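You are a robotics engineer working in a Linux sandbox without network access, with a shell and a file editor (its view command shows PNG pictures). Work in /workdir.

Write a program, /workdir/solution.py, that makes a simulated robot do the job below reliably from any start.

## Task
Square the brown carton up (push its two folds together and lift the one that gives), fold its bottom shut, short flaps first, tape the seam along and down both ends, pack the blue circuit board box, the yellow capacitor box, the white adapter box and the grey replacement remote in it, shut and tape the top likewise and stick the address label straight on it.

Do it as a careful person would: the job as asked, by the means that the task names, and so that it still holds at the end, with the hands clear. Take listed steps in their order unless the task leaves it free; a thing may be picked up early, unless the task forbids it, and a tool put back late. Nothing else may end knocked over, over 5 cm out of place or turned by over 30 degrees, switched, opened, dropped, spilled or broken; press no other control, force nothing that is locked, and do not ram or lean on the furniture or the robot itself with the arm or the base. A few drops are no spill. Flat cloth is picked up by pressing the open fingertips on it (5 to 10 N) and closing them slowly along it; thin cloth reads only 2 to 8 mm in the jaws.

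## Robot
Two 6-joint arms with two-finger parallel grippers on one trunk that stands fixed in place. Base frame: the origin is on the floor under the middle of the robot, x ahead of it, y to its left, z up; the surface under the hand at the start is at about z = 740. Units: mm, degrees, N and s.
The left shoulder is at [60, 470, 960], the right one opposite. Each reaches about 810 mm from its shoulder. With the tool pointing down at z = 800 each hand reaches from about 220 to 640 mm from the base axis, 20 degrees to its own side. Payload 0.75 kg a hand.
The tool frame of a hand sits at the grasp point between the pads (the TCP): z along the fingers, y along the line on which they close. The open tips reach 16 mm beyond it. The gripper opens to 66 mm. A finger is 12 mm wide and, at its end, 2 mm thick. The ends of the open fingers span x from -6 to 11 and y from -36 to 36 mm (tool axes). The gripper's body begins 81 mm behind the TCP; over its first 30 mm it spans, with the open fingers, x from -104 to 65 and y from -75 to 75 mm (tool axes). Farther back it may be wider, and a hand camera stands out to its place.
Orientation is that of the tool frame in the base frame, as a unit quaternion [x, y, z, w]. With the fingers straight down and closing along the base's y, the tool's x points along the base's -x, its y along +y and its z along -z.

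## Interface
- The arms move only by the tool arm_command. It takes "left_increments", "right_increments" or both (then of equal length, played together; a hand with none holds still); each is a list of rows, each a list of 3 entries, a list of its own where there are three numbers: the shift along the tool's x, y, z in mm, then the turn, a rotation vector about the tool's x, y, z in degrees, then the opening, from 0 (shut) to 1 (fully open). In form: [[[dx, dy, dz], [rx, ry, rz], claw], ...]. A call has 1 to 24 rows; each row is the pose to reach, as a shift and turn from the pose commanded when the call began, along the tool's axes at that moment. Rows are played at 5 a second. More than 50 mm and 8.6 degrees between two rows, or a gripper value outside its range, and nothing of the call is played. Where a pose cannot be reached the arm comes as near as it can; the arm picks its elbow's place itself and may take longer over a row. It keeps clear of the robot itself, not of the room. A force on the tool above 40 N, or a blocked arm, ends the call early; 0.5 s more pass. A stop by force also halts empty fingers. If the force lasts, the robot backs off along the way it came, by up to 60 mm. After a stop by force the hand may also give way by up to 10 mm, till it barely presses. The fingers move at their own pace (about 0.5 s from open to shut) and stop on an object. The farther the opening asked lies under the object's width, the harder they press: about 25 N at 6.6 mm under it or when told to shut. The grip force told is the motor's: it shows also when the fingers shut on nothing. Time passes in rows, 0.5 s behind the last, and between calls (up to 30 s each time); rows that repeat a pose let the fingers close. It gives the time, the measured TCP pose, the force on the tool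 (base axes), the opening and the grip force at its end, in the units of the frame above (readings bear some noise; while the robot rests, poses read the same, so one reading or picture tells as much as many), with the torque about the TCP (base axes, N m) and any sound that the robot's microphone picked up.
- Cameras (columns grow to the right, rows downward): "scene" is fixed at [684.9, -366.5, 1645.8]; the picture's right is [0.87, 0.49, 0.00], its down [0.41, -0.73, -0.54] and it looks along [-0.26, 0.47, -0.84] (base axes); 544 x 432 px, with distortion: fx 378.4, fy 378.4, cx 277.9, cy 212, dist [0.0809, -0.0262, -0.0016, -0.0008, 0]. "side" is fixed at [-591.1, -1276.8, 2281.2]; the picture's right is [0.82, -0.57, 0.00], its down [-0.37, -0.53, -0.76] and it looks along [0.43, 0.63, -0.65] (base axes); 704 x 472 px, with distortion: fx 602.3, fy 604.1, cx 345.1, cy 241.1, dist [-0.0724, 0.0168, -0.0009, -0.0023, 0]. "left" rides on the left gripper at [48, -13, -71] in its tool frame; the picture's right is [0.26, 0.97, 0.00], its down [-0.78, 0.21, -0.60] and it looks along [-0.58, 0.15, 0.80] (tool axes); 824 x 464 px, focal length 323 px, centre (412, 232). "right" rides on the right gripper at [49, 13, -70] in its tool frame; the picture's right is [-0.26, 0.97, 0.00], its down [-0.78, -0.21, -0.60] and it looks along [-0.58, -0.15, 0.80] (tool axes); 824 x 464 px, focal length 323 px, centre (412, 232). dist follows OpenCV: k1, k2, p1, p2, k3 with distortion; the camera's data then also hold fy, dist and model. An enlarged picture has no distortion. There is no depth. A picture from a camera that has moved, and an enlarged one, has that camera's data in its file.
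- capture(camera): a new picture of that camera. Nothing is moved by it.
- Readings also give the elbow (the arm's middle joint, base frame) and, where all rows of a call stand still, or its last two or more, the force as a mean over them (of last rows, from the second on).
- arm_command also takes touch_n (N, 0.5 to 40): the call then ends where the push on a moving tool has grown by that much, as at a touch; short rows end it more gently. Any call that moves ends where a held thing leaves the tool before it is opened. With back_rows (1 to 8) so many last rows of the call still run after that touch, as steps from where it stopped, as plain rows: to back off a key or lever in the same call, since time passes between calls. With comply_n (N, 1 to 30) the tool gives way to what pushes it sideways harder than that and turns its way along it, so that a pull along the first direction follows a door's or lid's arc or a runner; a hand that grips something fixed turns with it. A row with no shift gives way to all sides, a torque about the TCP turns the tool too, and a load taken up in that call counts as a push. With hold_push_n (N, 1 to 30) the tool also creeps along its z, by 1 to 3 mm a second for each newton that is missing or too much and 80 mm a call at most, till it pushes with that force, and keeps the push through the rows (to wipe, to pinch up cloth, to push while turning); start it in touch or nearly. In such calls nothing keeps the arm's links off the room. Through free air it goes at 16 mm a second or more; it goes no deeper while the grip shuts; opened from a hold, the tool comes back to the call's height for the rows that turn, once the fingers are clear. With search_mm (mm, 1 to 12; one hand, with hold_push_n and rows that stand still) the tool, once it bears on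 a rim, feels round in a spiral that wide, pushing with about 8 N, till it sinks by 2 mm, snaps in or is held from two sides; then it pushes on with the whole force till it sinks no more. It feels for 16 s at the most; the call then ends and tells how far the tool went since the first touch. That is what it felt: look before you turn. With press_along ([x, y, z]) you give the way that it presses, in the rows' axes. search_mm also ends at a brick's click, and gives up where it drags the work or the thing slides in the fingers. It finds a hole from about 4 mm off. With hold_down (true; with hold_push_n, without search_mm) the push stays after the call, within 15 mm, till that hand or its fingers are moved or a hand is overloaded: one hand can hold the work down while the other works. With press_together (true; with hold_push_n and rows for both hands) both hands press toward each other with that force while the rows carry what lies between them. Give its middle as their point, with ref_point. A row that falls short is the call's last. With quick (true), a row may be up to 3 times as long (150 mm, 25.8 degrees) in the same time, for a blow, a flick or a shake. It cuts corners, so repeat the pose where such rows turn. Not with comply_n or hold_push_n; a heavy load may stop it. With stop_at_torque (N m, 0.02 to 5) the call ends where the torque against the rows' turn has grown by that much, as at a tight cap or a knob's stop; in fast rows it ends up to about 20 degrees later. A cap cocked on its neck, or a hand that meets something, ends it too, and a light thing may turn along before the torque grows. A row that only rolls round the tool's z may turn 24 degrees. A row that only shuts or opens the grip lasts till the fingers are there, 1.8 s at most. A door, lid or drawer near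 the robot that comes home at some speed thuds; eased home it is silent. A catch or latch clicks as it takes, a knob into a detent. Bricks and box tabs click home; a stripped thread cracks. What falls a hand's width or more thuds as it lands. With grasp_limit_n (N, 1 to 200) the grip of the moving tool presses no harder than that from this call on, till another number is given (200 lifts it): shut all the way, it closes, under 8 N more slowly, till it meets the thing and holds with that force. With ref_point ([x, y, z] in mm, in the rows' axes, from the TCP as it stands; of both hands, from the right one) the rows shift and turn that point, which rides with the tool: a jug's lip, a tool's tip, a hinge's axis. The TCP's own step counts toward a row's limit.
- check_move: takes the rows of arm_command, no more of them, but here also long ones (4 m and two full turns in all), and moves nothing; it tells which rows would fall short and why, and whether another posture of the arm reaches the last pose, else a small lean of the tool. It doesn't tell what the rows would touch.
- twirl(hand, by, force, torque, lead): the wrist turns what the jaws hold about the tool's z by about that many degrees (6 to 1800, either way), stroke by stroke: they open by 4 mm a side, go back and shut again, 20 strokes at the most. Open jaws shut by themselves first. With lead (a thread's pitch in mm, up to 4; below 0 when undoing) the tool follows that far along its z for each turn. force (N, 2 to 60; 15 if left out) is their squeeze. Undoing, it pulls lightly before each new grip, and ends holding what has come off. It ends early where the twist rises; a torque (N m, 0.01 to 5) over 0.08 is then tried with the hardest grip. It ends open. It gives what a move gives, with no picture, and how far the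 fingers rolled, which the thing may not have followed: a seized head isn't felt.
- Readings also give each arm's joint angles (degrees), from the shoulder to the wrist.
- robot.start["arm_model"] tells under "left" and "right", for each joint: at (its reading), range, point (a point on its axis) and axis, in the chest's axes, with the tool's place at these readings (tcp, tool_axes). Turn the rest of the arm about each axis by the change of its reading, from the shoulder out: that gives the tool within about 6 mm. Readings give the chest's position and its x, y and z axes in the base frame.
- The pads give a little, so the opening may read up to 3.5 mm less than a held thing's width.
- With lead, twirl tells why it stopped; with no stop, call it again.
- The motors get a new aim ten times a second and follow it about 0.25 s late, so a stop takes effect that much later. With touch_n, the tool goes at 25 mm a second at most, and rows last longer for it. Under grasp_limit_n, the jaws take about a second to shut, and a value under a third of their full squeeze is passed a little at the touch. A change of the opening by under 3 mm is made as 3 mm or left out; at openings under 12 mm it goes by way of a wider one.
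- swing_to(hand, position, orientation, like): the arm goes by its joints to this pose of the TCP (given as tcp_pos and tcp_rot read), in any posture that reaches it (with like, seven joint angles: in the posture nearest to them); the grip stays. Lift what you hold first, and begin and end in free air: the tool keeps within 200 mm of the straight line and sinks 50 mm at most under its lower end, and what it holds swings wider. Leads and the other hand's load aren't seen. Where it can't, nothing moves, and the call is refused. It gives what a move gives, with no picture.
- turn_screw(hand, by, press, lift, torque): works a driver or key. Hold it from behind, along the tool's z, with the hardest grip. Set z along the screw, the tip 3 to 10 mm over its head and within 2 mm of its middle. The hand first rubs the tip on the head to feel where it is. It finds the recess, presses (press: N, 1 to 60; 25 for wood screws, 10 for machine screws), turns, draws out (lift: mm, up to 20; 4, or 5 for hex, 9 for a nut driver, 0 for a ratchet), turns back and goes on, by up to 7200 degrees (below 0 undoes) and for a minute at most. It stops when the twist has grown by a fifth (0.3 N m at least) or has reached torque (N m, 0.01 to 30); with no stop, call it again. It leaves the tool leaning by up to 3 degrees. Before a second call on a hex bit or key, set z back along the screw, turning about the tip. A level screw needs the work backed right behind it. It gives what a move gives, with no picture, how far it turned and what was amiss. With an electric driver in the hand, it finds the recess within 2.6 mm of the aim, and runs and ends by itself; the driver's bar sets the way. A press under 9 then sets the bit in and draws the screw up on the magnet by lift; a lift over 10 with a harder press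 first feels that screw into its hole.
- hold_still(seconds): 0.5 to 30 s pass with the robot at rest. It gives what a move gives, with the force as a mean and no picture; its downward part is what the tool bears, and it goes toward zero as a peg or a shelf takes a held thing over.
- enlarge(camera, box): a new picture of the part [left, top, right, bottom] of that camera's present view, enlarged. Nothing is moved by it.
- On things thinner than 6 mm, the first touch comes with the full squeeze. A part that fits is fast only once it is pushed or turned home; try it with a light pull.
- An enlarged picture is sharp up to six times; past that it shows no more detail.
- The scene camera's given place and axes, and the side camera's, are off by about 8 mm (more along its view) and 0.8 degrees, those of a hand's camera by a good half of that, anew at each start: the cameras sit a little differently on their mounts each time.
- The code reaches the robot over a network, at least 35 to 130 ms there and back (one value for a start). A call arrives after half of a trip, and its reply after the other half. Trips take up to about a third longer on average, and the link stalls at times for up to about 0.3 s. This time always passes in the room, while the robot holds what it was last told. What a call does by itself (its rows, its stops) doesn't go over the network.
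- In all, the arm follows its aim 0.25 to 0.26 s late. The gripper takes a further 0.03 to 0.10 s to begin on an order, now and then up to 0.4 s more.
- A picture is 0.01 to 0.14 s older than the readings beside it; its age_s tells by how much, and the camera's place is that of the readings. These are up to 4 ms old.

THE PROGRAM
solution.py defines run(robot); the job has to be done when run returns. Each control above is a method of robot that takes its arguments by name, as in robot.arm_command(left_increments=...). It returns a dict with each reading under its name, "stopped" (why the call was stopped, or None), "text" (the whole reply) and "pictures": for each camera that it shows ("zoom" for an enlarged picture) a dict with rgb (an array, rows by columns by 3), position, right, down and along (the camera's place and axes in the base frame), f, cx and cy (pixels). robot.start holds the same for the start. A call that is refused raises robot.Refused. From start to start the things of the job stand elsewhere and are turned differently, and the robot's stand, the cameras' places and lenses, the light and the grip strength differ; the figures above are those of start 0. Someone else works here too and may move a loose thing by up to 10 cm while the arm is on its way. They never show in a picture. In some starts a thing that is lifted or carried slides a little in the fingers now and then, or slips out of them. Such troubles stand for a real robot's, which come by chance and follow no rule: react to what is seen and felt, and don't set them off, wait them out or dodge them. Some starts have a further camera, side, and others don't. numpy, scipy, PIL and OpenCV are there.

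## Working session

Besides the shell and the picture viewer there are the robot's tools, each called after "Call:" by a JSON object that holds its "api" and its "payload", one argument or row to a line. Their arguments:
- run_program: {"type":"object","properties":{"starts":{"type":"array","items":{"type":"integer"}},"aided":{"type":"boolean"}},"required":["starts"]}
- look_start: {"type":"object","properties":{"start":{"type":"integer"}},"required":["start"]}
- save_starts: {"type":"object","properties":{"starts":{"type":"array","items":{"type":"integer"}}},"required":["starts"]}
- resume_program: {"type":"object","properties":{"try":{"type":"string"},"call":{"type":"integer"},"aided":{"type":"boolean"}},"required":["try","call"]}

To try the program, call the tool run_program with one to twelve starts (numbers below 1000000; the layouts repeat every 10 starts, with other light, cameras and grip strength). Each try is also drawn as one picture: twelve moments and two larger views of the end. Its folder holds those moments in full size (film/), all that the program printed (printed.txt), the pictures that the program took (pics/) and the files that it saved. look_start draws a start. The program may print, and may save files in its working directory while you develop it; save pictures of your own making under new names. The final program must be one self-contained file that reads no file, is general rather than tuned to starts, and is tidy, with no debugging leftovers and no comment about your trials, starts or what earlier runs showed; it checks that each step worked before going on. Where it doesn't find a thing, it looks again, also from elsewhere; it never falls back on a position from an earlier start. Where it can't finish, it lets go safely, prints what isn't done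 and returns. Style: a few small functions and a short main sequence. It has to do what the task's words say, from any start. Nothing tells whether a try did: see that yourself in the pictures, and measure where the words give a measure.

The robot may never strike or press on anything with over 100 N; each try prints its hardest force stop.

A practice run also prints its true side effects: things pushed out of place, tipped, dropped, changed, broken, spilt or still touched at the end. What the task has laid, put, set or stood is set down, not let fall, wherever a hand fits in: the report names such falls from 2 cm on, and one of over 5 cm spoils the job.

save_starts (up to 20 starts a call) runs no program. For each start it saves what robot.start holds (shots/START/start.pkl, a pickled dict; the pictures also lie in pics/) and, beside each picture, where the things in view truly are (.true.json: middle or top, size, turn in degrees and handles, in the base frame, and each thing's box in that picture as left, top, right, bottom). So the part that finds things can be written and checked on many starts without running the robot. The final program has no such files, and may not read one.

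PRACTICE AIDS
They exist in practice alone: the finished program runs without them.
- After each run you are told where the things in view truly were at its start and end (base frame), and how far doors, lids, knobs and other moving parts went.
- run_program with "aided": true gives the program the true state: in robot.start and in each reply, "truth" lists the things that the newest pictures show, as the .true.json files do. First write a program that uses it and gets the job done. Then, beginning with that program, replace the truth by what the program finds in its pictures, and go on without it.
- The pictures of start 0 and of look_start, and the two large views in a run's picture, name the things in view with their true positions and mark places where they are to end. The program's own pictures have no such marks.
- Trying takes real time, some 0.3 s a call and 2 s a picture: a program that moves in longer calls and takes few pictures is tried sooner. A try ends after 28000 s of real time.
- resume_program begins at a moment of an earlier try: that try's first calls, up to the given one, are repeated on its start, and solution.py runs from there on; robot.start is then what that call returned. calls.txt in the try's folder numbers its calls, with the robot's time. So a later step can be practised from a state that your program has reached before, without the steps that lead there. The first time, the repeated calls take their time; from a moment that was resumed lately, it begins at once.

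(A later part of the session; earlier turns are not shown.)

```bash
cd /workdir/dev; cat src/5_carton.py; cat x5.py
```

```text
# ---------------------------------------------------------------- squaring the carton

OPEN, SHUT, SPLAYED = (0,) * 4, (90,) * 4, (-30, -30, -45, -45)
FLAT_PLACE, SQUARE_PLACE = vec(440, 125), vec(440, 35)
WORK_PLACE, PACK_PLACE, LABEL_PLACE = vec(402, -62, -25), vec(388, 26, -20), vec(450, 125, 0)    # x, y and heading
ON_LEGS, UPRIGHT = TABLE + 177, TABLE + 102                                                      # heights of the rim


def see_lying(bot, shear, doubt, height_doubt=1):
    """The middle of the wall that the carton lies on, the direction of its left fold, its opening and its seen height."""
    def shape(v):
        C = turn(Z * (v[3] - 180)) @ turn(X * 90)
        return carton_shape(v[:3] + C @ heading(v[4]) * 75 + Z * 2.5, C, v[4], OPEN, OPEN)
    for _ in tries('the carton is not seen lying on the table', 2):
        views = views_of(bot, vec(440, 80, 790), 280)
        guesses = lattice(range(320, 561, 40), range(-40, 321, 40), [TABLE], (70, 90, 110), [shear])
        v, quality = cover(views, shape, guesses, (20, 20, height_doubt, 8, doubt))
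        seen('lying', v, quality, views, shape(v))
        if quality > 0.6:
            return vec(v[0], v[1], TABLE), heading(v[3]), v[4], v[2]
        rest(bot)


def level_bench(bot):
    """The flat carton, with nothing of its colour beside it, tells the height of the bench."""
    bot.level(see_lying(bot, 2, 0.5, 4)[3] - TABLE)


def lay_out_flat(bot):
    """Slide the flat carton under the left fingertips to where both its folds are free."""
    for _ in tries('the flat carton does not slide', 4):
        c, u = see_lying(bot, 2, 0.5)[:2]
        if norm(c[:2] - FLAT_PLACE) < 22:
            return c, u
        first, last = (tips(vec(*point, TABLE + 12), leaning(-u, 10), 1, -Z * 9) for point in (c[:2], FLAT_PLACE))
        bot.travel('left', lifted(first, 20))
        bot.settle('left')
        bot.go('left', first, step=6)
        bot.go('left', last, step=15)
        bot.go('left', lifted(last, 5), lifted(last, 60))
        rest(bot)


def edges(point, toward, lean, push=None):
    """Open fingertips whose heels are level with a point and whose leading edges are over it."""
    R = leaning(toward, lean)
    return tips(point + Z * 12 * sin(lean) + R[:, 0] * 6, R, 0.8, push)


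def fold_stop(c, u, shear, force=0, down=0):
    """The left fingertips on the table with their edges in the left fold, leaning as far as the wall needs."""
    return edges(c + u * 107 + Z * 4 * (down == 0), -u, max(17, shear - 43), -u * force - Z * down)


def open_carton(bot):
    """Push the two folds together and lift the right one, which gives."""
    def lifter(shear, force, down=0):
        below = np.interp(shear, (20, 60), (0, 9))
        fold = c - u * (107 + 150 * cos(shear)) + Z * (150 * sin(shear) - 5 - below)
        return edges(fold, u, lean, u * force - Z * down)

    def raising(*angles):
        forces = np.interp(angles, (7, 10, 20, 45), (14 + k, 19 + k, 14 + k, 8))
        bot.both(*[(fold_stop(c, u, a, force, 4 + k), lifter(a, force)) for a, force in zip(angles, forces)], step=6)

    for k in tries('the flat carton does not open', 6):
        if see_lying(bot, 15, 20)[2] > 15:
            return
        (c, u), lean = lay_out_flat(bot), (32, 6)[k % 2]
        right, c = lifter(2, 0, 3), c + u * 11
        left, right = fold_stop(c, u, 2, 0, 6), right._replace(p=right.p - u * 12)
        bot.travel('left', lifted(left, 20))
        bot.travel('right', lifted(right, 20))
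        bot.settle('left', 'right')
        bot.both((left, right), (left, lifter(2, 1, 3)), (fold_stop(c, u, 2, 13 + k, 5 + k), lifter(2, 13 + k, 2)), step=4)
        probe('push')
        raising(7, 8, 10, 10, 20, 30, 42)
        probe('lift')
        gives = norm(np.subtract(*[p + R @ (-6, 0, TIP) for p, R in map(bot.pose, SHOULDER)])) < 358
        if gives:
            raising(*range(48, 85, 6))
            probe('up')
        bot.go('right', *[lifted(lifter(a, 0), 0) for a in (range(80, 29, -10) if gives else (20, 4))], step=15)
        left, right = bot.arm['left'].p, bot.arm['right'].p
        bot.both((Way(left + u * 10 + Z * 15), Way(right - u * 30 + Z * 10)), (Way(left + u * 20 + Z * 150), Way(right - u * 70 + Z * 120)))
        rest(bot)


def fork(c, u, shear, force=0, down=0, bite=20, back=0):
    """The open right jaws astride the raised fold, one fingertip on the wall below it; at a bite of 36 the other is on top."""
    z, up, wall = u * cos(55) - Z * sin(55), u * sin(55) + Z * cos(55), Z * sin(shear) - u * cos(shear)
    fold, slope = c - u * 112 + Z * 2 + wall * 150, max(shear, 55)
    lower = fold + (u * cos(slope) - Z * sin(slope)) * bite / sin(max(shear, 90))
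    push = (u * sin(shear) + Z * cos(shear)) * force - wall * down
    return tips(lower + up * JAWS / 2 - z * back, frame(z, np.cross(up, z)), 1, push)


def square_carton(bot):
    """The walls spring back, so they are held well past square until they stay square."""
    for _ in tries('the carton does not stay square', 5):
        c, u, shear, _ = see_lying(bot, 60, 25)
        if shear > 86:
            return c, u, shear
        left, right = fold_stop(c + u * 14, u, shear), fork(c - u * 15, u, shear)
        bot.travel('right', fork(c - u * 15, u, shear, back=70))
        bot.travel('left', lifted(left, 25))
        bot.settle('left', 'right')
        bot.both((left, right), (fold_stop(c, u, shear), fork(c, u, shear)), step=8)
        c, u = vec(*SQUARE_PLACE, TABLE), Y
        bot.both((fold_stop(c, u, shear + 5, 3), fork(c, u, shear + 5, 3)), step=12, swing=3)
        bot.both(*[(fold_stop(c, u, a, force), fork(c, u, a, force, force * 0.8))
                   for a in np.linspace(shear + 5, 88, 14) for force in [min(10, (a - shear) / 3)]])
        probe('88')
        bot.go('right', fork(c, u, 88, 10, 18, 36), step=5)
        probe('90')
        bot.shift('left', u * 20 + Z * 8, u * 120 + Z * 150)
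        bot.go('right', *[fork(c, u, a, 9, np.interp(a, (100, 135), (18, 10)), 36) for a in range(93, 136, 3)])
        probe('135')
        bot.wait(75)
        bot.go('right', *[fork(c, u, a, bite=36) for a in range(130, 79, -5)], fork(c, u, 80, back=60))
        rest(bot)


class Box:
    """The standing carton: x runs to its far end, y to its left side, and heights count from the rim."""

    def __init__(self, place, rim, flaps=None, quality=None):
        self.place, self.rim, self.flaps, self.quality = place, rim, flaps, quality
        self.axes = turn(Z * place[2])
        self.x, self.y = self.axes.T[:2]

    def at(self, x, y, z):
        return vec(*self.place[:2], self.rim) + self.axes @ (x, y, z)

    def poke(self, x, y, z, toward, lean, claw=0, push=None):
        return tips(self.at(x, y, z), leaning(heading(self.place[2] + toward), lean), claw, push)

    def flap(self, k, angle, radius, off, aside=0):
        """A point off the outer face of a flap, and the direction from there into the flap."""
        out = (X, -X, Y, -Y)[k]
        along, face = Z * cos(angle) - out * sin(angle), out * cos(angle) + Z * sin(angle)
        point = (out * 110 if k < 2 else out * 75 + Z * 4) + along * radius + face * off + np.cross(Z, out) * aside
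        return point, -self.axes @ face


def fit_box(bot, *flaps):
    """The standing carton about where it was left, given one or more guesses at the angles of its upper flaps."""
    def shape(v):
        return carton_shape(vec(v[0], v[1], bot.rim - HEIGHT / 2), turn(Z * v[2]), v[3], v[4:], OPEN if bot.rim == ON_LEGS else SHUT)
    views = views_of(bot, vec(*bot.place[:2], bot.rim - 30), 240)
    v, quality = cover(views, shape, [(*bot.place, 90, *angles) for angles in flaps], (30, 30, 10, 3, 15, 15, 15, 15))
    seen('box', v, quality, views, shape(v))
    return Box(v[:3], bot.rim, v[4:], quality)


def see_box(bot, *flaps):
    for _ in tries('the carton is not seen standing', 2):
        rest(bot)
        box = fit_box(bot, *flaps)
        if box.quality > 0.6:
            bot.place = box.place
            return box


def tip_up(bot):
    """Pinch the upper bottom flap and tip the carton onto its top flaps; it sags, so the hand turns on past upright."""
    def holding(share, angle, height, back=0):
        place = start + (WORK_PLACE + (*heading(WORK_PLACE[2] + 90)[:2] * 76, 0) - start) * share
        C = turn(Z * place[2]) @ turn(X * (90 - angle))
        return Way(vec(*place[:2], TABLE + height) + C @ ((-55, 0, 48) - pinch[:, 2] * back), C @ pinch)

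    pinch = frame(X * sin(35) - Z * cos(35), -X)
    for _ in tries('the carton cannot be pinched'):
        c, u, shear = square_carton(bot)
        start = vec(*(c - u * 152 * cos(shear) + np.cross(Z, u) * 50)[:2], azimuth(-u))
        bot.travel('left', holding(0, 0, 173, 80)._replace(claw=1))
        bot.settle('left')
        bot.go('left', holding(0, 0, 153, 60), holding(0, 0, 153), Way(claw=0), Way(), Way(), Way(), step=15)
        probe('pinch')
        if bot.width('left') > 0.8:
            break
        bot.go('left', Way(claw=1), Way(), holding(0, 0, 173, 80))
    bot.go('left', *[holding(angle / 120, angle, min(153 + angle * 2, 243)) for angle in range(10, 121, 10)], step=20, swing=4)
    probe('hang')
    bot.go('left', holding(1, 120, 186), holding(1, 90, 184), step=10, swing=3)
    probe('level')
    bot.go('left', holding(1, 90, 176), Way(claw=0.8), Way(), Way(), step=4)
    bot.go('left', holding(1, 90, 200, 80))
    rest(bot)


def stand_up(bot):
    for _ in tries('the carton does not stand', 4):
        box = fit_box(bot, OPEN)
        if box.quality > 0.8 and max(abs(box.flaps)) < 45:
            return
        tip_up(bot)


# ---------------------------------------------------------------- flaps

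def splay(bot, box, flaps, hands, to):
    """Bend two facing flaps outward, out of the hands' way; hands are each one's lean, its heading and its roll."""
    def at(angle, force=0, height=0):
        ways = []
        for k, (lean, toward, roll) in zip(flaps, hands):
            point, inward = box.flap(k, -angle, 52, np.interp(angle, (0, 60), (-16, -5)))
            R = box.axes @ frame(leaning(heading(toward), lean)[:, 2], heading(roll))
            ways.append(tips(box.at(*point) + Z * height, R, 0, -inward * force))
        return ways
    start = min(-8, -max(box.flaps[list(flaps)]))
    for side, way in zip(SHOULDER, at(start, 0, 36)):
        bot.travel(side, way, box.rim + 125)
    bot.settle('left', 'right')
    bot.both(*[at(angle, np.interp(angle, (0, 50), (0, 6))) for angle in np.linspace(start, to, 11)], step=12)
    probe('splay')
    bot.both(at(to * 0.7, 0, 5), at(to * 0.45, 0, 15), at(to * 0.45, 0, 90))


def open_top(bot):
    for _ in tries('the top flaps do not stay open', 6):
        box = put_box(bot, PACK_PLACE, OPEN, (0, 0, -40, -40), SPLAYED)
        if max(box.flaps[2:]) > -25:
            splay(bot, box, (2, 3), ((38, -35, -110), (15, 90, 120)), 100)
        elif max(box.flaps[:2]) > -12:
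            splay(bot, box, (1, 0), ((15, -55, 180), (33, 65, -135)), 70)
        else:
            return


def fold_ends(bot, box):
    """Press both short flaps in past square, as far as there is room, and keep them there until they take a set."""
    def at(angle, off=6, height=0, force=0):
        (near, inward), (far, inward2) = (box.flap(k, angle, 49, off, aside) for k, aside in ((1, 27), (0, 36)))
        toward, lean = np.interp(angle, (115, 140), (-55, -85)), np.interp(angle - height, (20, 85), (38, 20))
        return box.poke(*near + Z * height, toward, 23, push=inward * force), box.poke(*far + Z * height, 100, lean, push=inward2 * force)
    start, to = min(*box.flaps[:2], 0) - 5, 145 if bot.rim == ON_LEGS else 120
    for side, way in zip(SHOULDER, at(start, 32, 40)):
        bot.travel(side, way, box.rim + 105)
    bot.settle('left', 'right')
    bot.both(at(start, 32), *[at(angle, force=np.interp(angle - start, (20, 70), (0, 7))) for angle in np.linspace(start, to, 16)], step=12)
    probe('ends')
    if all(bot.pose(side)[0][2] < way.p[2] for side, way in zip(SHOULDER, at(102))):
        bot.wait(90)
    bot.both(at(100, 11), at(70, 16), at(45, 21), at(45, 21, 55))


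def fold_sides(bot, box, wedged):
    """Press the long flaps shut until they take a set; the hands come in past their edges.

    The light carton gives way unless it is pushed from both sides: so the flaps go down together, or one goes against
    a hand on the other wall. Where the short flaps stand too high, the right jaws wedge them down under the left flap.
    """
    def wedge(z, claw, push=None):
        return box.poke(0, -0.3 * z, z, 90, 25, claw, push)

    def at(k, angle, off=6, radius=48, force=0, down=0):
        point, inward = box.flap(k, angle, radius, off)
        lean = 58 if wedged and k == 2 else 48
        return box.poke(*point, -65 if k == 2 else 125, lean, push=inward * force - Z * down)

    def sweep(k, angles, down):
        return [at(k, angle, force=np.interp(angle - starts[k], (10, 70), (0, 9)), down=np.interp(angle, (20, 60), (0, down)))
                for angle in angles]

    def against(way, down=0):
        return Way(push=-way.push * (1, 1, 0) - Z * down)

    starts = box.flaps - 8
    beside, behind = ([at(k, starts[k], 28, radius) for k in (2, 3)] for radius in (92, 48))
    bot.travel('left', beside[0], box.rim + 105)
    bot.travel('right', wedge(60, 0.6) if wedged else beside[1], box.rim + 105)
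    bot.settle('left', 'right')
    if wedged:
        bot.both((behind[0], wedge(12, 0.6)), (Way(), Way(claw=1)), (Way(), Way()), step=10)
        bot.go('right', wedge(-22, 1, -Z * 6), step=4)
        probe('wedge')
        bot.both(*[(way, against(way, 6)) for way in sweep(2, np.linspace(starts[2], 68, 14), 5)], step=10)
        probe('l68')
        bot.go('right', wedge(-22, 0.3), Way(), wedge(90, 0.3), step=15)
        bot.go('left', *sweep(2, np.linspace(68, 90, 5), 5), step=10)
        bot.go('right', Way(bot.arm['right'].p - box.y * 140 + Z * 30, claw=0), beside[1], behind[1])
        probe('behind')
        bot.go('right', *sweep(3, np.linspace(starts[3], 90, 14), 3), step=10)
    else:
        if bot.rim == ON_LEGS and (np.ptp(starts[2:]) > 30 or FORCE):
            (k, _), (hand, other) = ((2, 3), SHOULDER) if starts[2] < starts[3] or FORCE else ((3, 2), reversed(SHOULDER))
            brace = [at(_, 0, off, radius) for off, radius in ((37, 46), (25, -9), (6, -14))]
            bot.go(other, *brace, step=10)
            bot.go(hand, behind[k - 2], step=10)
            for way in [sweep(k, np.linspace(starts[k], 90, 14), 3)]:
                bot.move({hand: way, other: [against(w) for w in way]}, step=10)
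            probe('one')
            if FORCE: raise Trouble('stop')
        turns = np.linspace(0, 90 - min(starts[2:]), 14)
        bot.both(behind, *zip(*[sweep(k, np.minimum(starts[k] + turns, 90), 3) for k in (2, 3)]), step=10)
    probe('both')
    if all(bot.pose(side)[0][2] < at(k, 70).p[2] for side, k in zip(SHOULDER, (2, 3))):
        bot.wait(30)
    bot.both((at(2, 60, 16), at(3, 60, 16)), [lifted(at(k, 30, 40), 70) for k in (2, 3)])


def fold_flaps(bot):
    """Fold the short flaps and then the long ones until all are seen to stay down; returns the carton."""
    end, _, side, _ = OPEN if bot.rim == ON_LEGS else SPLAYED
    states = lattice((end, 80), (side, 50), (side, 50))[:, [0, 0, 1, 2]]
    for k in tries('the flaps do not stay folded', 6):
        box = put_box(bot, WORK_PLACE, SHUT, *states)
        ends, sides = np.split(box.flaps > 28, 2)
        if min(box.flaps[2:]) > 40:
            return box
        if sides.any() or (k > 0 and ends.all()):
            fold_sides(bot, box, not sides.any() and (k > 1 or bot.rim == UPRIGHT))
        else:
            fold_ends(bot, box)


# ---------------------------------------------------------------- carrying

def clamp(box, z, roll, pitch, gap=0, force=0):
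    """Both hands' open fingertips on the long walls, rolled about the line between them."""
    return [tips(box.at(0, side * (78 + gap), z), box.axes @ turn(Y * (roll + 20 * (side < 0))) @ frame(-side * Y, Z)
                 @ turn(-Y * pitch * np.sign(cos(roll))), 1, -side * box.y * force) for side in (1, -1)]


def close_in(bot, box, z, roll):
    for side, way in zip(SHOULDER, clamp(box, z + 40, roll, 15, 70)):
        bot.travel(side, way)
    bot.both(clamp(box, z, roll, 15, 50), clamp(box, z, roll, 15, 12))
    bot.settle('left', 'right')
    bot.both(clamp(box, z, roll, 15, 0, 12), step=4)


def draw_back(bot, box):
    bot.both(clamp(box, -42, -180, 15, 15), step=5)
    bot.both(clamp(box, -22, -180, 15, 80))


def turn_over(bot):
    if bot.rim == UPRIGHT:
        return
    box = put_box(bot, WORK_PLACE, SHUT)
    close_in(bot, box, -61, 0)
    bot.both(clamp(box, 4, 0, 15, 0, 12), step=10)
    bot.both(*[clamp(Box(box.place + (PACK_PLACE - box.place) * k, box.rim), 4, -180 * k, 15 * abs(1 - 2 * k), 0, 12)
               for k in np.linspace(0, 1, 13)])
    probe('over')
    box, bot.place, bot.rim = Box(PACK_PLACE, UPRIGHT), PACK_PLACE, UPRIGHT
    bot.both(clamp(box, -20, -180, 15, 0, 12), step=15)
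    bot.both(clamp(box, -42, -180, 15, 0, 12), step=4)
    draw_back(bot, box)


def put_box(bot, place, *flaps):
    """The carton as it is seen to stand, after carrying it to its place if it was off."""
    for _ in tries('the carton cannot be carried to its place', 4):
        box = see_box(bot, *flaps)
        if norm(box.place[:2] - place[:2]) < 18 and abs(box.place[2] - place[2]) < 6:
            return box
        close_in(bot, box, -42, -180)
        goal, z, bot.place = Box(place, bot.rim), -32 if bot.rim == ON_LEGS else -42, place
        bot.both(*[clamp(*at, -180, 15, 0, 12) for at in ((box, z), (goal, z), (goal, -42))], step=8, swing=3)
        draw_back(bot, goal)
FORCE = True
def test(bot):
    box = put_box(bot, WORK_PLACE, OPEN); fold_ends(bot, box)
    box = put_box(bot, WORK_PLACE, (80, 80, 0, 0))
    try: fold_sides(bot, box, False)
    except Trouble: pass
    recover(bot)
    bot.travel('left', tips(vec(330, 570, 950), leaning(Y, 50), 0), 1000); bot.settle('left')
    for y in range(610, 681, 10):
        bot.go('left', tips(vec(330, y, 950), leaning(Y, 50), 0), step=5); p, R = bot.pose('left'); print('wall', y, p + R[:, 2] * TIP, vec(bot.reply['left_force']))
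        if (p + R[:, 2] * TIP)[1] < y - 12: break
STAGES = [s[1:] for s in STEPS[:6]] + [(test,)]
```

```bash
cd /workdir/dev; cat src/2_see.py src/3_find.py src/4_gun.py
```

```text
# ---------------------------------------------------------------- pictures

class View:
    """A picture with the place and axes of its camera."""

    def __init__(self, picture):
        self.picture, self.rgb, self.f = picture, picture['rgb'], picture['f']
        self.place = vec(picture['position'])
        self.axes = turn(rotvec(np.column_stack([picture[k] for k in ('right', 'down', 'along')])))

    def moved_to(self, p, R):
        view = View(self.picture)
        view.place, view.axes = p + R @ self.place, R @ self.axes
        return view

    def seen_from(self, p, R):
        return self.moved_to(-p @ R, R.T)

    def depth(self, points):
        return (points - self.place) @ self.axes[:, 2]

    def project(self, points):
        d = (points - self.place) @ self.axes
        return d[..., :2] / np.maximum(d[..., 2:], 1) * self.f + (self.picture['cx'], self.picture['cy'])

    def sample(self, image, points):
        return cv2.remap(image, self.project(points).astype(np.float32), None, cv2.INTER_LINEAR)

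    def colours(self):
        """Log brightness, red over green and green over blue, all taken from the grey of the table."""
        mix = vec((1 / 3, 1, 0), (1 / 3, -1, 1), (1 / 3, 0, -1))
        logs = cv2.GaussianBlur((np.log(self.rgb + 8.0) @ mix).astype(np.float32), None, 0.8)
        grey = (np.abs(logs[..., 1:]).max(2) < 0.17) & (logs[..., 0] > 4.3)
        return logs - (np.median(logs[grey], 0) if grey.sum() > 1000 else np.float32((5, 0, 0)))


def grid(corner, across, down, width, height):
    rows, columns = np.indices((height, width))
    return corner + columns[..., None] * across + rows[..., None] * down


# ---------------------------------------------------------------- calibration

POSTURES = [(5, 15, 75, 5, 90, -50), (5, 10, 130, 105, 65, -125), (10, 20, 115, 100, 95, -20), (5, 25, 90, 80, 90, 25),
            (65, 35, 70, -40, 100, 40), (65, 40, 65, -60, 80, 85), (65, 15, 120, -80, 60, 120),
            (60, 10, 125, -105, 40, 60), (60, 30, 60, -55, 85, -85), (55, 30, 65, -45, 55, -115)]
ARM_SPREAD = [1, 0.3, 0.3, 3, 3, 3] + [5, 4, 2] + [0.2] * 2 + [4] * 3 + [0.3] * 3
SPREAD = vec(ARM_SPREAD * 2 + [7] * 3 + [0.6] * 3)


def features(view):
    """Keypoints, descriptors and rays of the view, laid flat on the back of the bench and on its top."""
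    grey, found = cv2.cvtColor(view.rgb, cv2.COLOR_RGB2GRAY), []
    for corner, down, height in ((vec(810, 600, 1060), unit(vec(-0.42, 0, -1)), 400), (vec(750, 600, 760), -X, 520)):
        keys, descriptors = cv2.SIFT_create(1000, enable_precise_upscale=True).detectAndCompute(
            view.sample(grey, grid(corner, -Y, down, 1300, height)), None)
        spots = vec([key.pt for key in keys]).reshape(-1, 2)
        rays = corner + spots @ vec(-Y, down) - view.place
        found.append((spots, descriptors, rays / norm(rays, axis=1)[:, None]))
    return found


def shared_rays(one, other):
    """Pairs of rays that meet in the same point of some flat thing."""
    for (spots, descriptors, rays), (spots2, descriptors2, rays2) in zip(one, other):
        if min(len(spots), len(spots2)) < 10:
            continue
        pairs = np.array([(a.queryIdx, a.trainIdx) for a, b in cv2.BFMatcher().knnMatch(descriptors, descriptors2, 2)
                          if a.distance < 0.75 * b.distance])
        while len(pairs) >= 10:
            flat = cv2.findHomography(spots[pairs[:, 0]], spots2[pairs[:, 1]], cv2.RANSAC, 1.5, maxIters=400)[1][:, 0] > 0
            if flat.sum() < 10:
                break
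            yield from zip(rays[pairs[flat, 0]], rays2[pairs[flat, 1]])
            pairs = pairs[~flat]


def calibrate(bot):
    """Look at the bench from many postures and find the faults of arms and cameras that make all rays meet."""
    shots = []
    for side in SHOULDER:
        rest(bot)
        for q in POSTURES:
            bot.travel(side, Way(*forward(side, vec(q))[2:], 1), 930)
            bot.go(side, Way())
            shots.append((side, bot.angles(side), View(bot.robot.capture(camera=side)['pictures'][side])))
    rest(bot)
    for spot in [vec(730, y, 870) for y in (-380, -220, 30, 160, 290)] + [vec(600, 480, 790), vec(430, 470, 760), vec(480, -260, 760)]:
        shots += [('scene', None, view) for view in [bot.look('scene', spot, 130)] if view]
    found = [features(view) for _, _, view in shots]
    i, j, ray, ray2 = map(np.array, zip(*[(i, j, *rays) for i, j in itertools.combinations(range(len(shots)), 2)
                                          if shots[i][0] != 'scene' for rays in shared_rays(found[i], found[j])]))

    def gaps(faults):
        bot.arm['left'].fault, bot.arm['right'].fault, bot.scene_fault = np.split(faults, (17, 34))
        places, turns = [], []
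        for name, q, view in shots:
            told, true = bot.camera(name, q)
            turns.append(true[1] @ told[1].T)
            places.append(true[0] + turns[-1] @ (view.place - told[0]))
        base = vec(places)[j] - vec(places)[i]
        a, b = np.einsum('nij,nj->ni', vec(turns)[i], ray), np.einsum('nij,nj->ni', vec(turns)[j], ray2)
        return 320 * (np.cross(base, a) * b).sum(1) / np.hypot(norm(np.cross(base, a), axis=1), norm(np.cross(base, b), axis=1))

    def misfit(faults, pixels):
        e = gaps(faults) / pixels
        return np.r_[e / (1 + e * e) ** 0.4 / 2, faults / SPREAD]

    faults = 0 * SPREAD
    for pixels in (10, 3, 1, 0.4):
        faults = least_squares(misfit, faults, x_scale=SPREAD, max_nfev=8, args=(pixels,)).x
    gap = np.abs(gaps(faults))
    for arm in bot.arm.values():
        arm.p, arm.R = true_pose(arm.side, arm.q, arm.fault)
    note('calibration', len(gap), float(np.median(gap)), int((gap[j >= 20] < 1).sum()), int((gap[(i < 10) & (j >= 10) & (j < 20)] < 1).sum()))
    if np.median(gap) > 0.5:
        raise Trouble('the pictures do not agree')


def watching(place, target):
    """The way at which a hand's camera has the target in sight above the fingers."""
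    off = target - place - Z * 70
    return Way(place, leaning(unit(off * (1, 1, 0)), azimuth((-off[2], norm(off[:2]))) - 20), 1)


# The hands rest out of the way and out of the scene camera's sight lines, their own cameras toward the work.
RESTING = {'left': watching(vec(380, 330, 1060), vec(430, 20, 790)), 'right': watching(vec(300, -600, 1060), vec(430, 20, 790))}


def rest(bot, *sides):
    for side in sides or SHOULDER:
        if norm(bot.arm[side].p - RESTING[side].p) > 20:
            bot.travel(side, RESTING[side])


# ---------------------------------------------------------------- finding things

def best(score, guess, spread, rounds=20):
    """The values about the guess that score highest, by an evolution strategy that is started twice."""
    random, middle = np.random.default_rng(0), vec(guess)
    for width in (1, 0.3):
        shape = np.diag(vec(spread) * width) ** 2
        for _ in range(rounds):
            trials = random.multivariate_normal(0 * middle, shape, 48)
            elite = trials[np.argsort([-score(middle + trial) for trial in trials])[:10]]
            middle, shape = middle + elite.mean(0), 0.55 * shape + 0.045 * elite.T @ elite
    return middle


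# A thing's top is drawn as rectangles (x, y, length, width, colour), the first of them its outline.
Thing = namedtuple('Thing', 'name side top marks')
PAPER, TEXT, INK, RED = (0.45, 0, 0), (-0.05, 0, 0), (-0.9, 0, 0), (-0.1, 0.7, 0.05)
BLUE_BOX = Thing('blue box', 'left', TABLE + 26, [
    (0, 0, 125, 55, (-0.45, -0.42, -0.52)), (0, 0, 86, 33, PAPER), (0, 7.5, 75, 7, TEXT), (0, -6.5, 67, 11, TEXT)])
YELLOW_BOX = Thing('yellow box', 'left', TABLE + 30, [
    (0, 0, 85, 50, (-0.1, 0.2, 0.8)), (0, 0, 58, 30, PAPER), (0, 7, 51, 6, TEXT), (0, -6, 51, 6, TEXT)])
WHITE_BOX = Thing('white box', 'left', TABLE + 34, [
    (0, 0, 90, 52, (0.38, 0, 0)), (0, 0, 62, 31, PAPER), (0, 8, 56, 5, TEXT), (0, -6, 56, 9, TEXT)])
REMOTE = Thing('remote', 'right', TABLE + 19, [
    (0, 0, 150, 42, (0.05, 0, -0.06)), (-23, 0, 23, 23, INK), (-23, 0, 10, 10, PAPER), (58.5, 10, 7, 7, RED),
    (-52.5, -9, 5, 16, RED), (-52.5, 13.5, 5, 7, (-0.4, -0.4, -0.6)), (-52.5, 4.5, 5, 7, (0, 0.2, 0.8)),
    *[(x, y, 7.5, 7.5, INK) for x in (7, 19, 31, 43) for y in (-12, 0, 12)]])
LABEL = Thing('label', 'left', TABLE + 75, [
    (0, 0, 114, 76, (1.1, 0, 0)), (-35, 0, 25, 48, (0.4, 0, 0)), (-6, 7, 4, 48, (0.7, 0, 0)), (46, 9, 5, 44, (0.5, 0, 0))])
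MARGIN = 7


def drawing(thing, pixel):
    """Places in a thing's top and the colours there."""
    half = vec(thing.marks[0][2:4]) / 2 + MARGIN
    y, x = np.mgrid[-half[1]:half[1]:0.5, -half[0]:half[0]:0.5]
    image = np.zeros((*x.shape, 3))
    for u, v, length, width, colour in thing.marks:
        image[(abs(x - u) < length / 2) & (abs(y - v) < width / 2)] = colour
    layers = [cv2.resize(layer, None, fx=0.5 / pixel, fy=0.5 / pixel, interpolation=cv2.INTER_AREA)
              for layer in (np.dstack([x, y, 0 * x]), cv2.GaussianBlur(image, None, 2))]
    return layers[0], layers[1].astype(np.float32)


def find(view, thing, around, radius, ignore=None):
    """The middle and heading of the top that looks most like the thing's, and how alike they are (up to 1)."""
    colours, matches = np.clip(view.colours(), -1, 1), []
    if ignore is not None and view.depth(ignore).min() > 10:
        cv2.fillConvexPoly(colours, cv2.convexHull(np.int32(view.project(ignore))), (0, 0, 0))
    spots, image = drawing(thing, 2)
    size = int(radius + spots[..., 0].max())
    for angle in range(0, 360, 8):
        along, across = 2 * heading(angle), 2 * heading(angle + 90)
        plan = grid(around - (along + across) * size / 2, along, across, size, size)
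        fits = cv2.matchTemplate(view.sample(colours, plan) + np.float32(np.random.rand(size, size, 3) / 8), image, cv2.TM_CCOEFF_NORMED)
        _, likeness, _, (column, row) = cv2.minMaxLoc(fits)
        matches.append((likeness, *(plan[row, column] - turn(Z * angle) @ spots[0, 0]), angle))
    spots, image = drawing(thing, 1)

    def alike(v):
        return cv2.matchTemplate(view.sample(colours, v[:3] + spots @ turn(Z * v[3]).T), image, cv2.TM_CCOEFF_NORMED)[0, 0]

    rough = max(matches)[1:]
    v = best(lambda v: alike(v) - ((v[2] - around[2]) / 60) ** 2, rough, (2, 2, 3, 3), 8)
    return v[:3], v[3], alike(v)


def warmth(colours):
    return np.minimum(colours[..., 1] / 0.2, (colours[..., 1] + colours[..., 2]) / 0.46) * 3 - 1.5


def redness(colours):
    return (colours[..., 1] - colours[..., 2] - 0.2) * 8


def votes(view, hue):
    """From 1 where the picture has a hue to -1 where it has not, and near 0 where the dark robot may hide it."""
    colours = view.colours()
    sure = np.clip(hue(colours), -np.clip(2.5 * colours[..., 0] + 2.5, 0.1, 1), np.clip(2 * colours[..., 0] + 3.6, 0, 1))
    return cv2.resize(sure, None, fx=0.5, fy=0.5, interpolation=cv2.INTER_AREA)


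def cover(views, shape, guesses, spread):
    """The values at which a shape (for each hue, its convex parts) best covers the views, and how well (up to 1)."""
    guesses, spread = vec(guesses), vec(spread)
    maps = [(view, hue, votes(view, hue)) for view in views for hue in shape(guesses[0])]

    def covered(values, measure=np.asarray):
        parts, total = shape(values), 0
        for view, hue, image in maps:
            mask = np.zeros(image.shape, np.uint8)
            for part in parts[hue]:
                cv2.fillConvexPoly(mask, cv2.convexHull(np.int32((view.project(part) - 0.5) * 8)), 1, shift=4)
            total += cv2.countNonZero(mask) * cv2.mean(measure(image), mask)[0]
        return total

    values = max((best(lambda v: covered(v) - 30 * norm((v - guess) / spread) ** 2, guess, spread)
                  for guess in sorted(guesses, key=covered)[-3:]), key=covered)
    return values, covered(values) / (1 + covered(values, np.abs))


def lattice(*spans):
    return vec(list(itertools.product(*spans)))


def disc(x, y, radius, heights):
    return vec([(x + radius * cos(a), y + radius * sin(a), z) for a in range(0, 360, 15) for z in heights])


# The gun's axes: from the roller's middle, x away from the handle, y toward the roll, z along the roller.
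HANDLE, HUB, ROLL = lattice((-294, -160), (22.5, 44), (-16, 13)), disc(-105, 59, 36.7, [27.5]), disc(-105, 59, 53.5, [-32, 28])
GUN_MIDDLE = vec(-141.5, 50.5, 29)


def gun_shape(p, G):
    handle, hub, roll = (p + part @ G.T for part in (HANDLE, HUB, ROLL))
    return {redness: [handle, hub], warmth: [handle, roll]}


LENGTH, WIDTH, HEIGHT, FLAP = 225, 155, 101, 75


def carton_shape(p, C, shear, upper, lower):
    """Walls and flaps about the carton's middle, x along it and z up its tube.

    Flaps go in the order far, near, left, right, by their angle from the wall's plane; at 90 they are shut.
    """
    along, across = X * LENGTH / 2, heading(shear) * WIDTH / 2
    parts = []
    for k, (out, half) in enumerate([(along, across), (-along, across), (across, along), (-across, along)]):
        edge, inward = vec(out + half, out - half), -unit(out - unit(half) * (out @ unit(half)))
        parts.append(np.vstack([edge + Z * HEIGHT / 2, edge - Z * HEIGHT / 2]))
        for up, angle in ((Z, upper[k]), (-Z, lower[k])):
            hinge = edge - vec(unit(half), -unit(half)) * 2 + up * (HEIGHT / 2 + 4 * (k > 1) * sin(angle))
            parts.append(np.vstack([hinge, hinge + FLAP * (up * cos(angle) + inward * sin(angle))]))
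    return {warmth: [p + part @ C.T for part in parts]}


def views_of(bot, middle, radius):
    """Pictures of a ball in space from all cameras that are outside it and see it."""
    views = [bot.look(name, middle, radius) for name in bot.lens if norm(bot.camera(name)[1][0] - middle) > radius]
    return [view for view in views if view]


# ---------------------------------------------------------------- tape gun

# The tool in the gun's axes. The first grip is the one for taping; the others serve where the gun lies awkwardly.
GRIPS = [(vec(-195, 33, -4), turn(Y * -lean) @ frame(-Z, x)) for lean, x in ((46, X), (10, -X), (10, X), (35, -X), (-15, X))]
PARKING = vec(168, -176, 862), turn(Z * 21)    # on the robot's stand
GUN_WEIGHT, ROCKING = 5, 0.007                 # it rocks in the jaws by so many degrees per N mm


def gun_way(grip, p, G, push=None):
    return Way(p + G @ grip[0], G @ grip[1], None, push)


def see_gun(bot, middle, radius, angles=range(0, 360, 20)):
    """The pose of the gun where it lies, on the bench or on the stand; None if it is not seen about there."""
    def pose(v):
        return v[:3] - turn(Z * v[3]) @ GUN_MIDDLE, turn(Z * v[3])
    views = [view for name in ('scene', 'right') for view in [bot.look(name, middle, 190 + radius)] if view]
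    steps = range(-radius, radius + 1, 30)
    guesses = [(x, y, GUN_MIDDLE[2] + (PARKING[0][2] if x < 190 else TABLE + 29), angle)
               for x, y in middle[:2] + lattice(steps, steps) for angle in angles]
    v, quality = cover(views, lambda v: gun_shape(*pose(v)), guesses, (20, 20, 4, 10))
    seen('gun', v, quality, views, gun_shape(*pose(v)))
    return pose(v) if quality > 0.6 else None


def feel_gun(bot):
    """See how the gun sits in the jaws, for it creeps under its own weight."""
    def pose(v):
        G = R @ taken.T @ turn(v[3:])
        return p - G @ v[:3], G
    (p, R), (hold, held), taken = bot.pose('right'), bot.grip, bot.taken[1]
    views = [bot.look('right', p, 300)]
    v, quality = cover(views, lambda v: gun_shape(*pose(v)), [(*hold, *rotvec(taken @ held.T))], (6, 1, 4, 2, 7, 4))
    seen('held', v, quality, views, gun_shape(*pose(v)))
    if quality < 0.6 or bot.width('right') < 17:
        raise Trouble('the tape gun has left the hand')
    bot.grip = v[:3], turn([-v[3], -v[4], 0]) @ taken
    bot.arm['right'].lever = -v[:3] @ bot.grip[1]


def seek_gun(bot):
    for spot in [vec(460, -150, 800), vec(400, -280, 800), vec(400, 50, 800), vec(100, -200, 890)]:
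        found = see_gun(bot, spot, 150)
        if not found:
            bot.travel('right', watching(vec(spot[0] / 3 + 130, spot[1] - 150, 1060), spot))
            found = see_gun(bot, spot, 150)
        if found:
            return found
    raise Trouble('the tape gun is nowhere to be seen')


def leeway(grip, start, goal):
    """How far the arm's joints stay from their limits while it carries the gun from one place to another."""
    ends = gun_way(grip, *start), gun_way(grip, *goal)
    route = ends[0], lifted(ends[0], 160), lifted(ends[1], 110), ends[1]
    q = [inverse('right', *between(a, b, k)) for a, b in zip(route, route[1:]) for k in np.linspace(0, 1, 12)]
    q = np.unwrap(q, period=360, axis=0)
    return min((q - LOWEST).min(), (HIGHEST - q).min())


def take_gun(bot, goal, grips):
    """Look again from just above the gun, then take it by the handle, with a grip that gets it to the goal, and lift it."""
    for _ in tries('the tape gun cannot be taken', 5):
        p, G = bot.gun or seek_gun(bot)
        grip = max(grips, key=lambda grip: min(15, leeway(grip, (p, G), goal)))
        bot.travel('right', lifted(gun_way(grip, p, G), 140)._replace(claw=1), 1000)
        bot.gun = see_gun(bot, p + G @ GUN_MIDDLE, 60, [azimuth(G[:, 0])])
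        if not bot.gun or norm(bot.gun[0] - p) > 30:
            continue
        way = gun_way(grip, *bot.gun)
        bot.go('right', lifted(way, 45)._replace(claw=0.8))
        bot.settle('right')
        bot.go('right', way, step=12)
        if 17 < bot.grasp('right') < 27:
            break
        bot.go('right', Way(claw=0.8), Way(), lifted(way, 60))
    bot.taken, bot.grip, bot.arm['right'].weight = grip, (grip[0], turn(Y * -8) @ grip[1]), GUN_WEIGHT
    bot.gun_home = bot.gun_home or (vec(*bot.gun[0][:2], TABLE + 29), bot.gun[1])
    bot.shift('right', Z * 30, step=8)
    probe('lift', 'gun')
    bot.shift('right', Z * 130, step=20)


def lay_gun(bot, p, G):
    """Set the gun down; its drooping nose lands first and turns it back in the jaws."""
    arm = bot.arm['right']
    bot.go('right', gun_way(bot.taken, p + Z * 110, G), step=25)
    feel_gun(bot)
    grip = bot.grip[0], bot.taken[1]
    bot.go('right', gun_way(grip, p + Z * 70, G), step=15)
    bot.settle('right')
    arm.weight, arm.lever = 0, 0 * Z
    bot.go('right', gun_way(grip, p - Z * 2, G, -Z * 2), step=6)
    probe('laid', 'gun')
    bot.grasp('right', 0.8)
    bot.grip = None
    bot.shift('right', Z * 140, step=20)
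    bot.gun = see_gun(bot, p + G @ GUN_MIDDLE, 30, [azimuth(G[:, 0])])
    rest(bot)
    if not bot.gun:
        raise Trouble('the tape gun does not lie where it was put')


def swing_gun(grip, p, G):
    """Ways that take the gun from over where it lies to where it hangs ready, its weight always on one side."""
    start, ready, angle = gun_way(grip, p + Z * 140, G).p, vec(330, -330, 1080), azimuth(G[:, 0])
    return [Way(start + (ready - start) * k + Z * 50 * sin(180 * k),
                turn(Z * (angle - (115 + angle) * k)) @ turn(Y * 46 * min(1, 2 * k)) @ grip[1]) for k in np.linspace(0, 1, 11)]


def clear_gun_away(bot):
    """The gun lies where the carton is to be worked on, so it waits on the robot's stand."""
    if not bot.gun or norm(bot.gun[0] - PARKING[0]) > 40:
        take_gun(bot, PARKING, GRIPS)
        lay_gun(bot, *PARKING)


def fetch_gun(bot):
    take_gun(bot, PARKING, GRIPS[:1])
    bot.go('right', *swing_gun(bot.taken, *bot.gun))
    feel_gun(bot)


def park_gun(bot):
    """Swing the gun back from where it hangs ready, or from wherever on that way it is, and lay it on the stand."""
    ways = swing_gun(bot.taken, *PARKING)
    nearest = np.argmin([norm(rotvec(way.R.T @ bot.arm['right'].R)) for way in ways])
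    bot.go('right', *ways[nearest::-1])
    lay_gun(bot, *PARKING)


def return_gun(bot):
    put_box(bot, LABEL_PLACE, SHUT)
    take_gun(bot, bot.gun_home, GRIPS)
    lay_gun(bot, *bot.gun_home)
```

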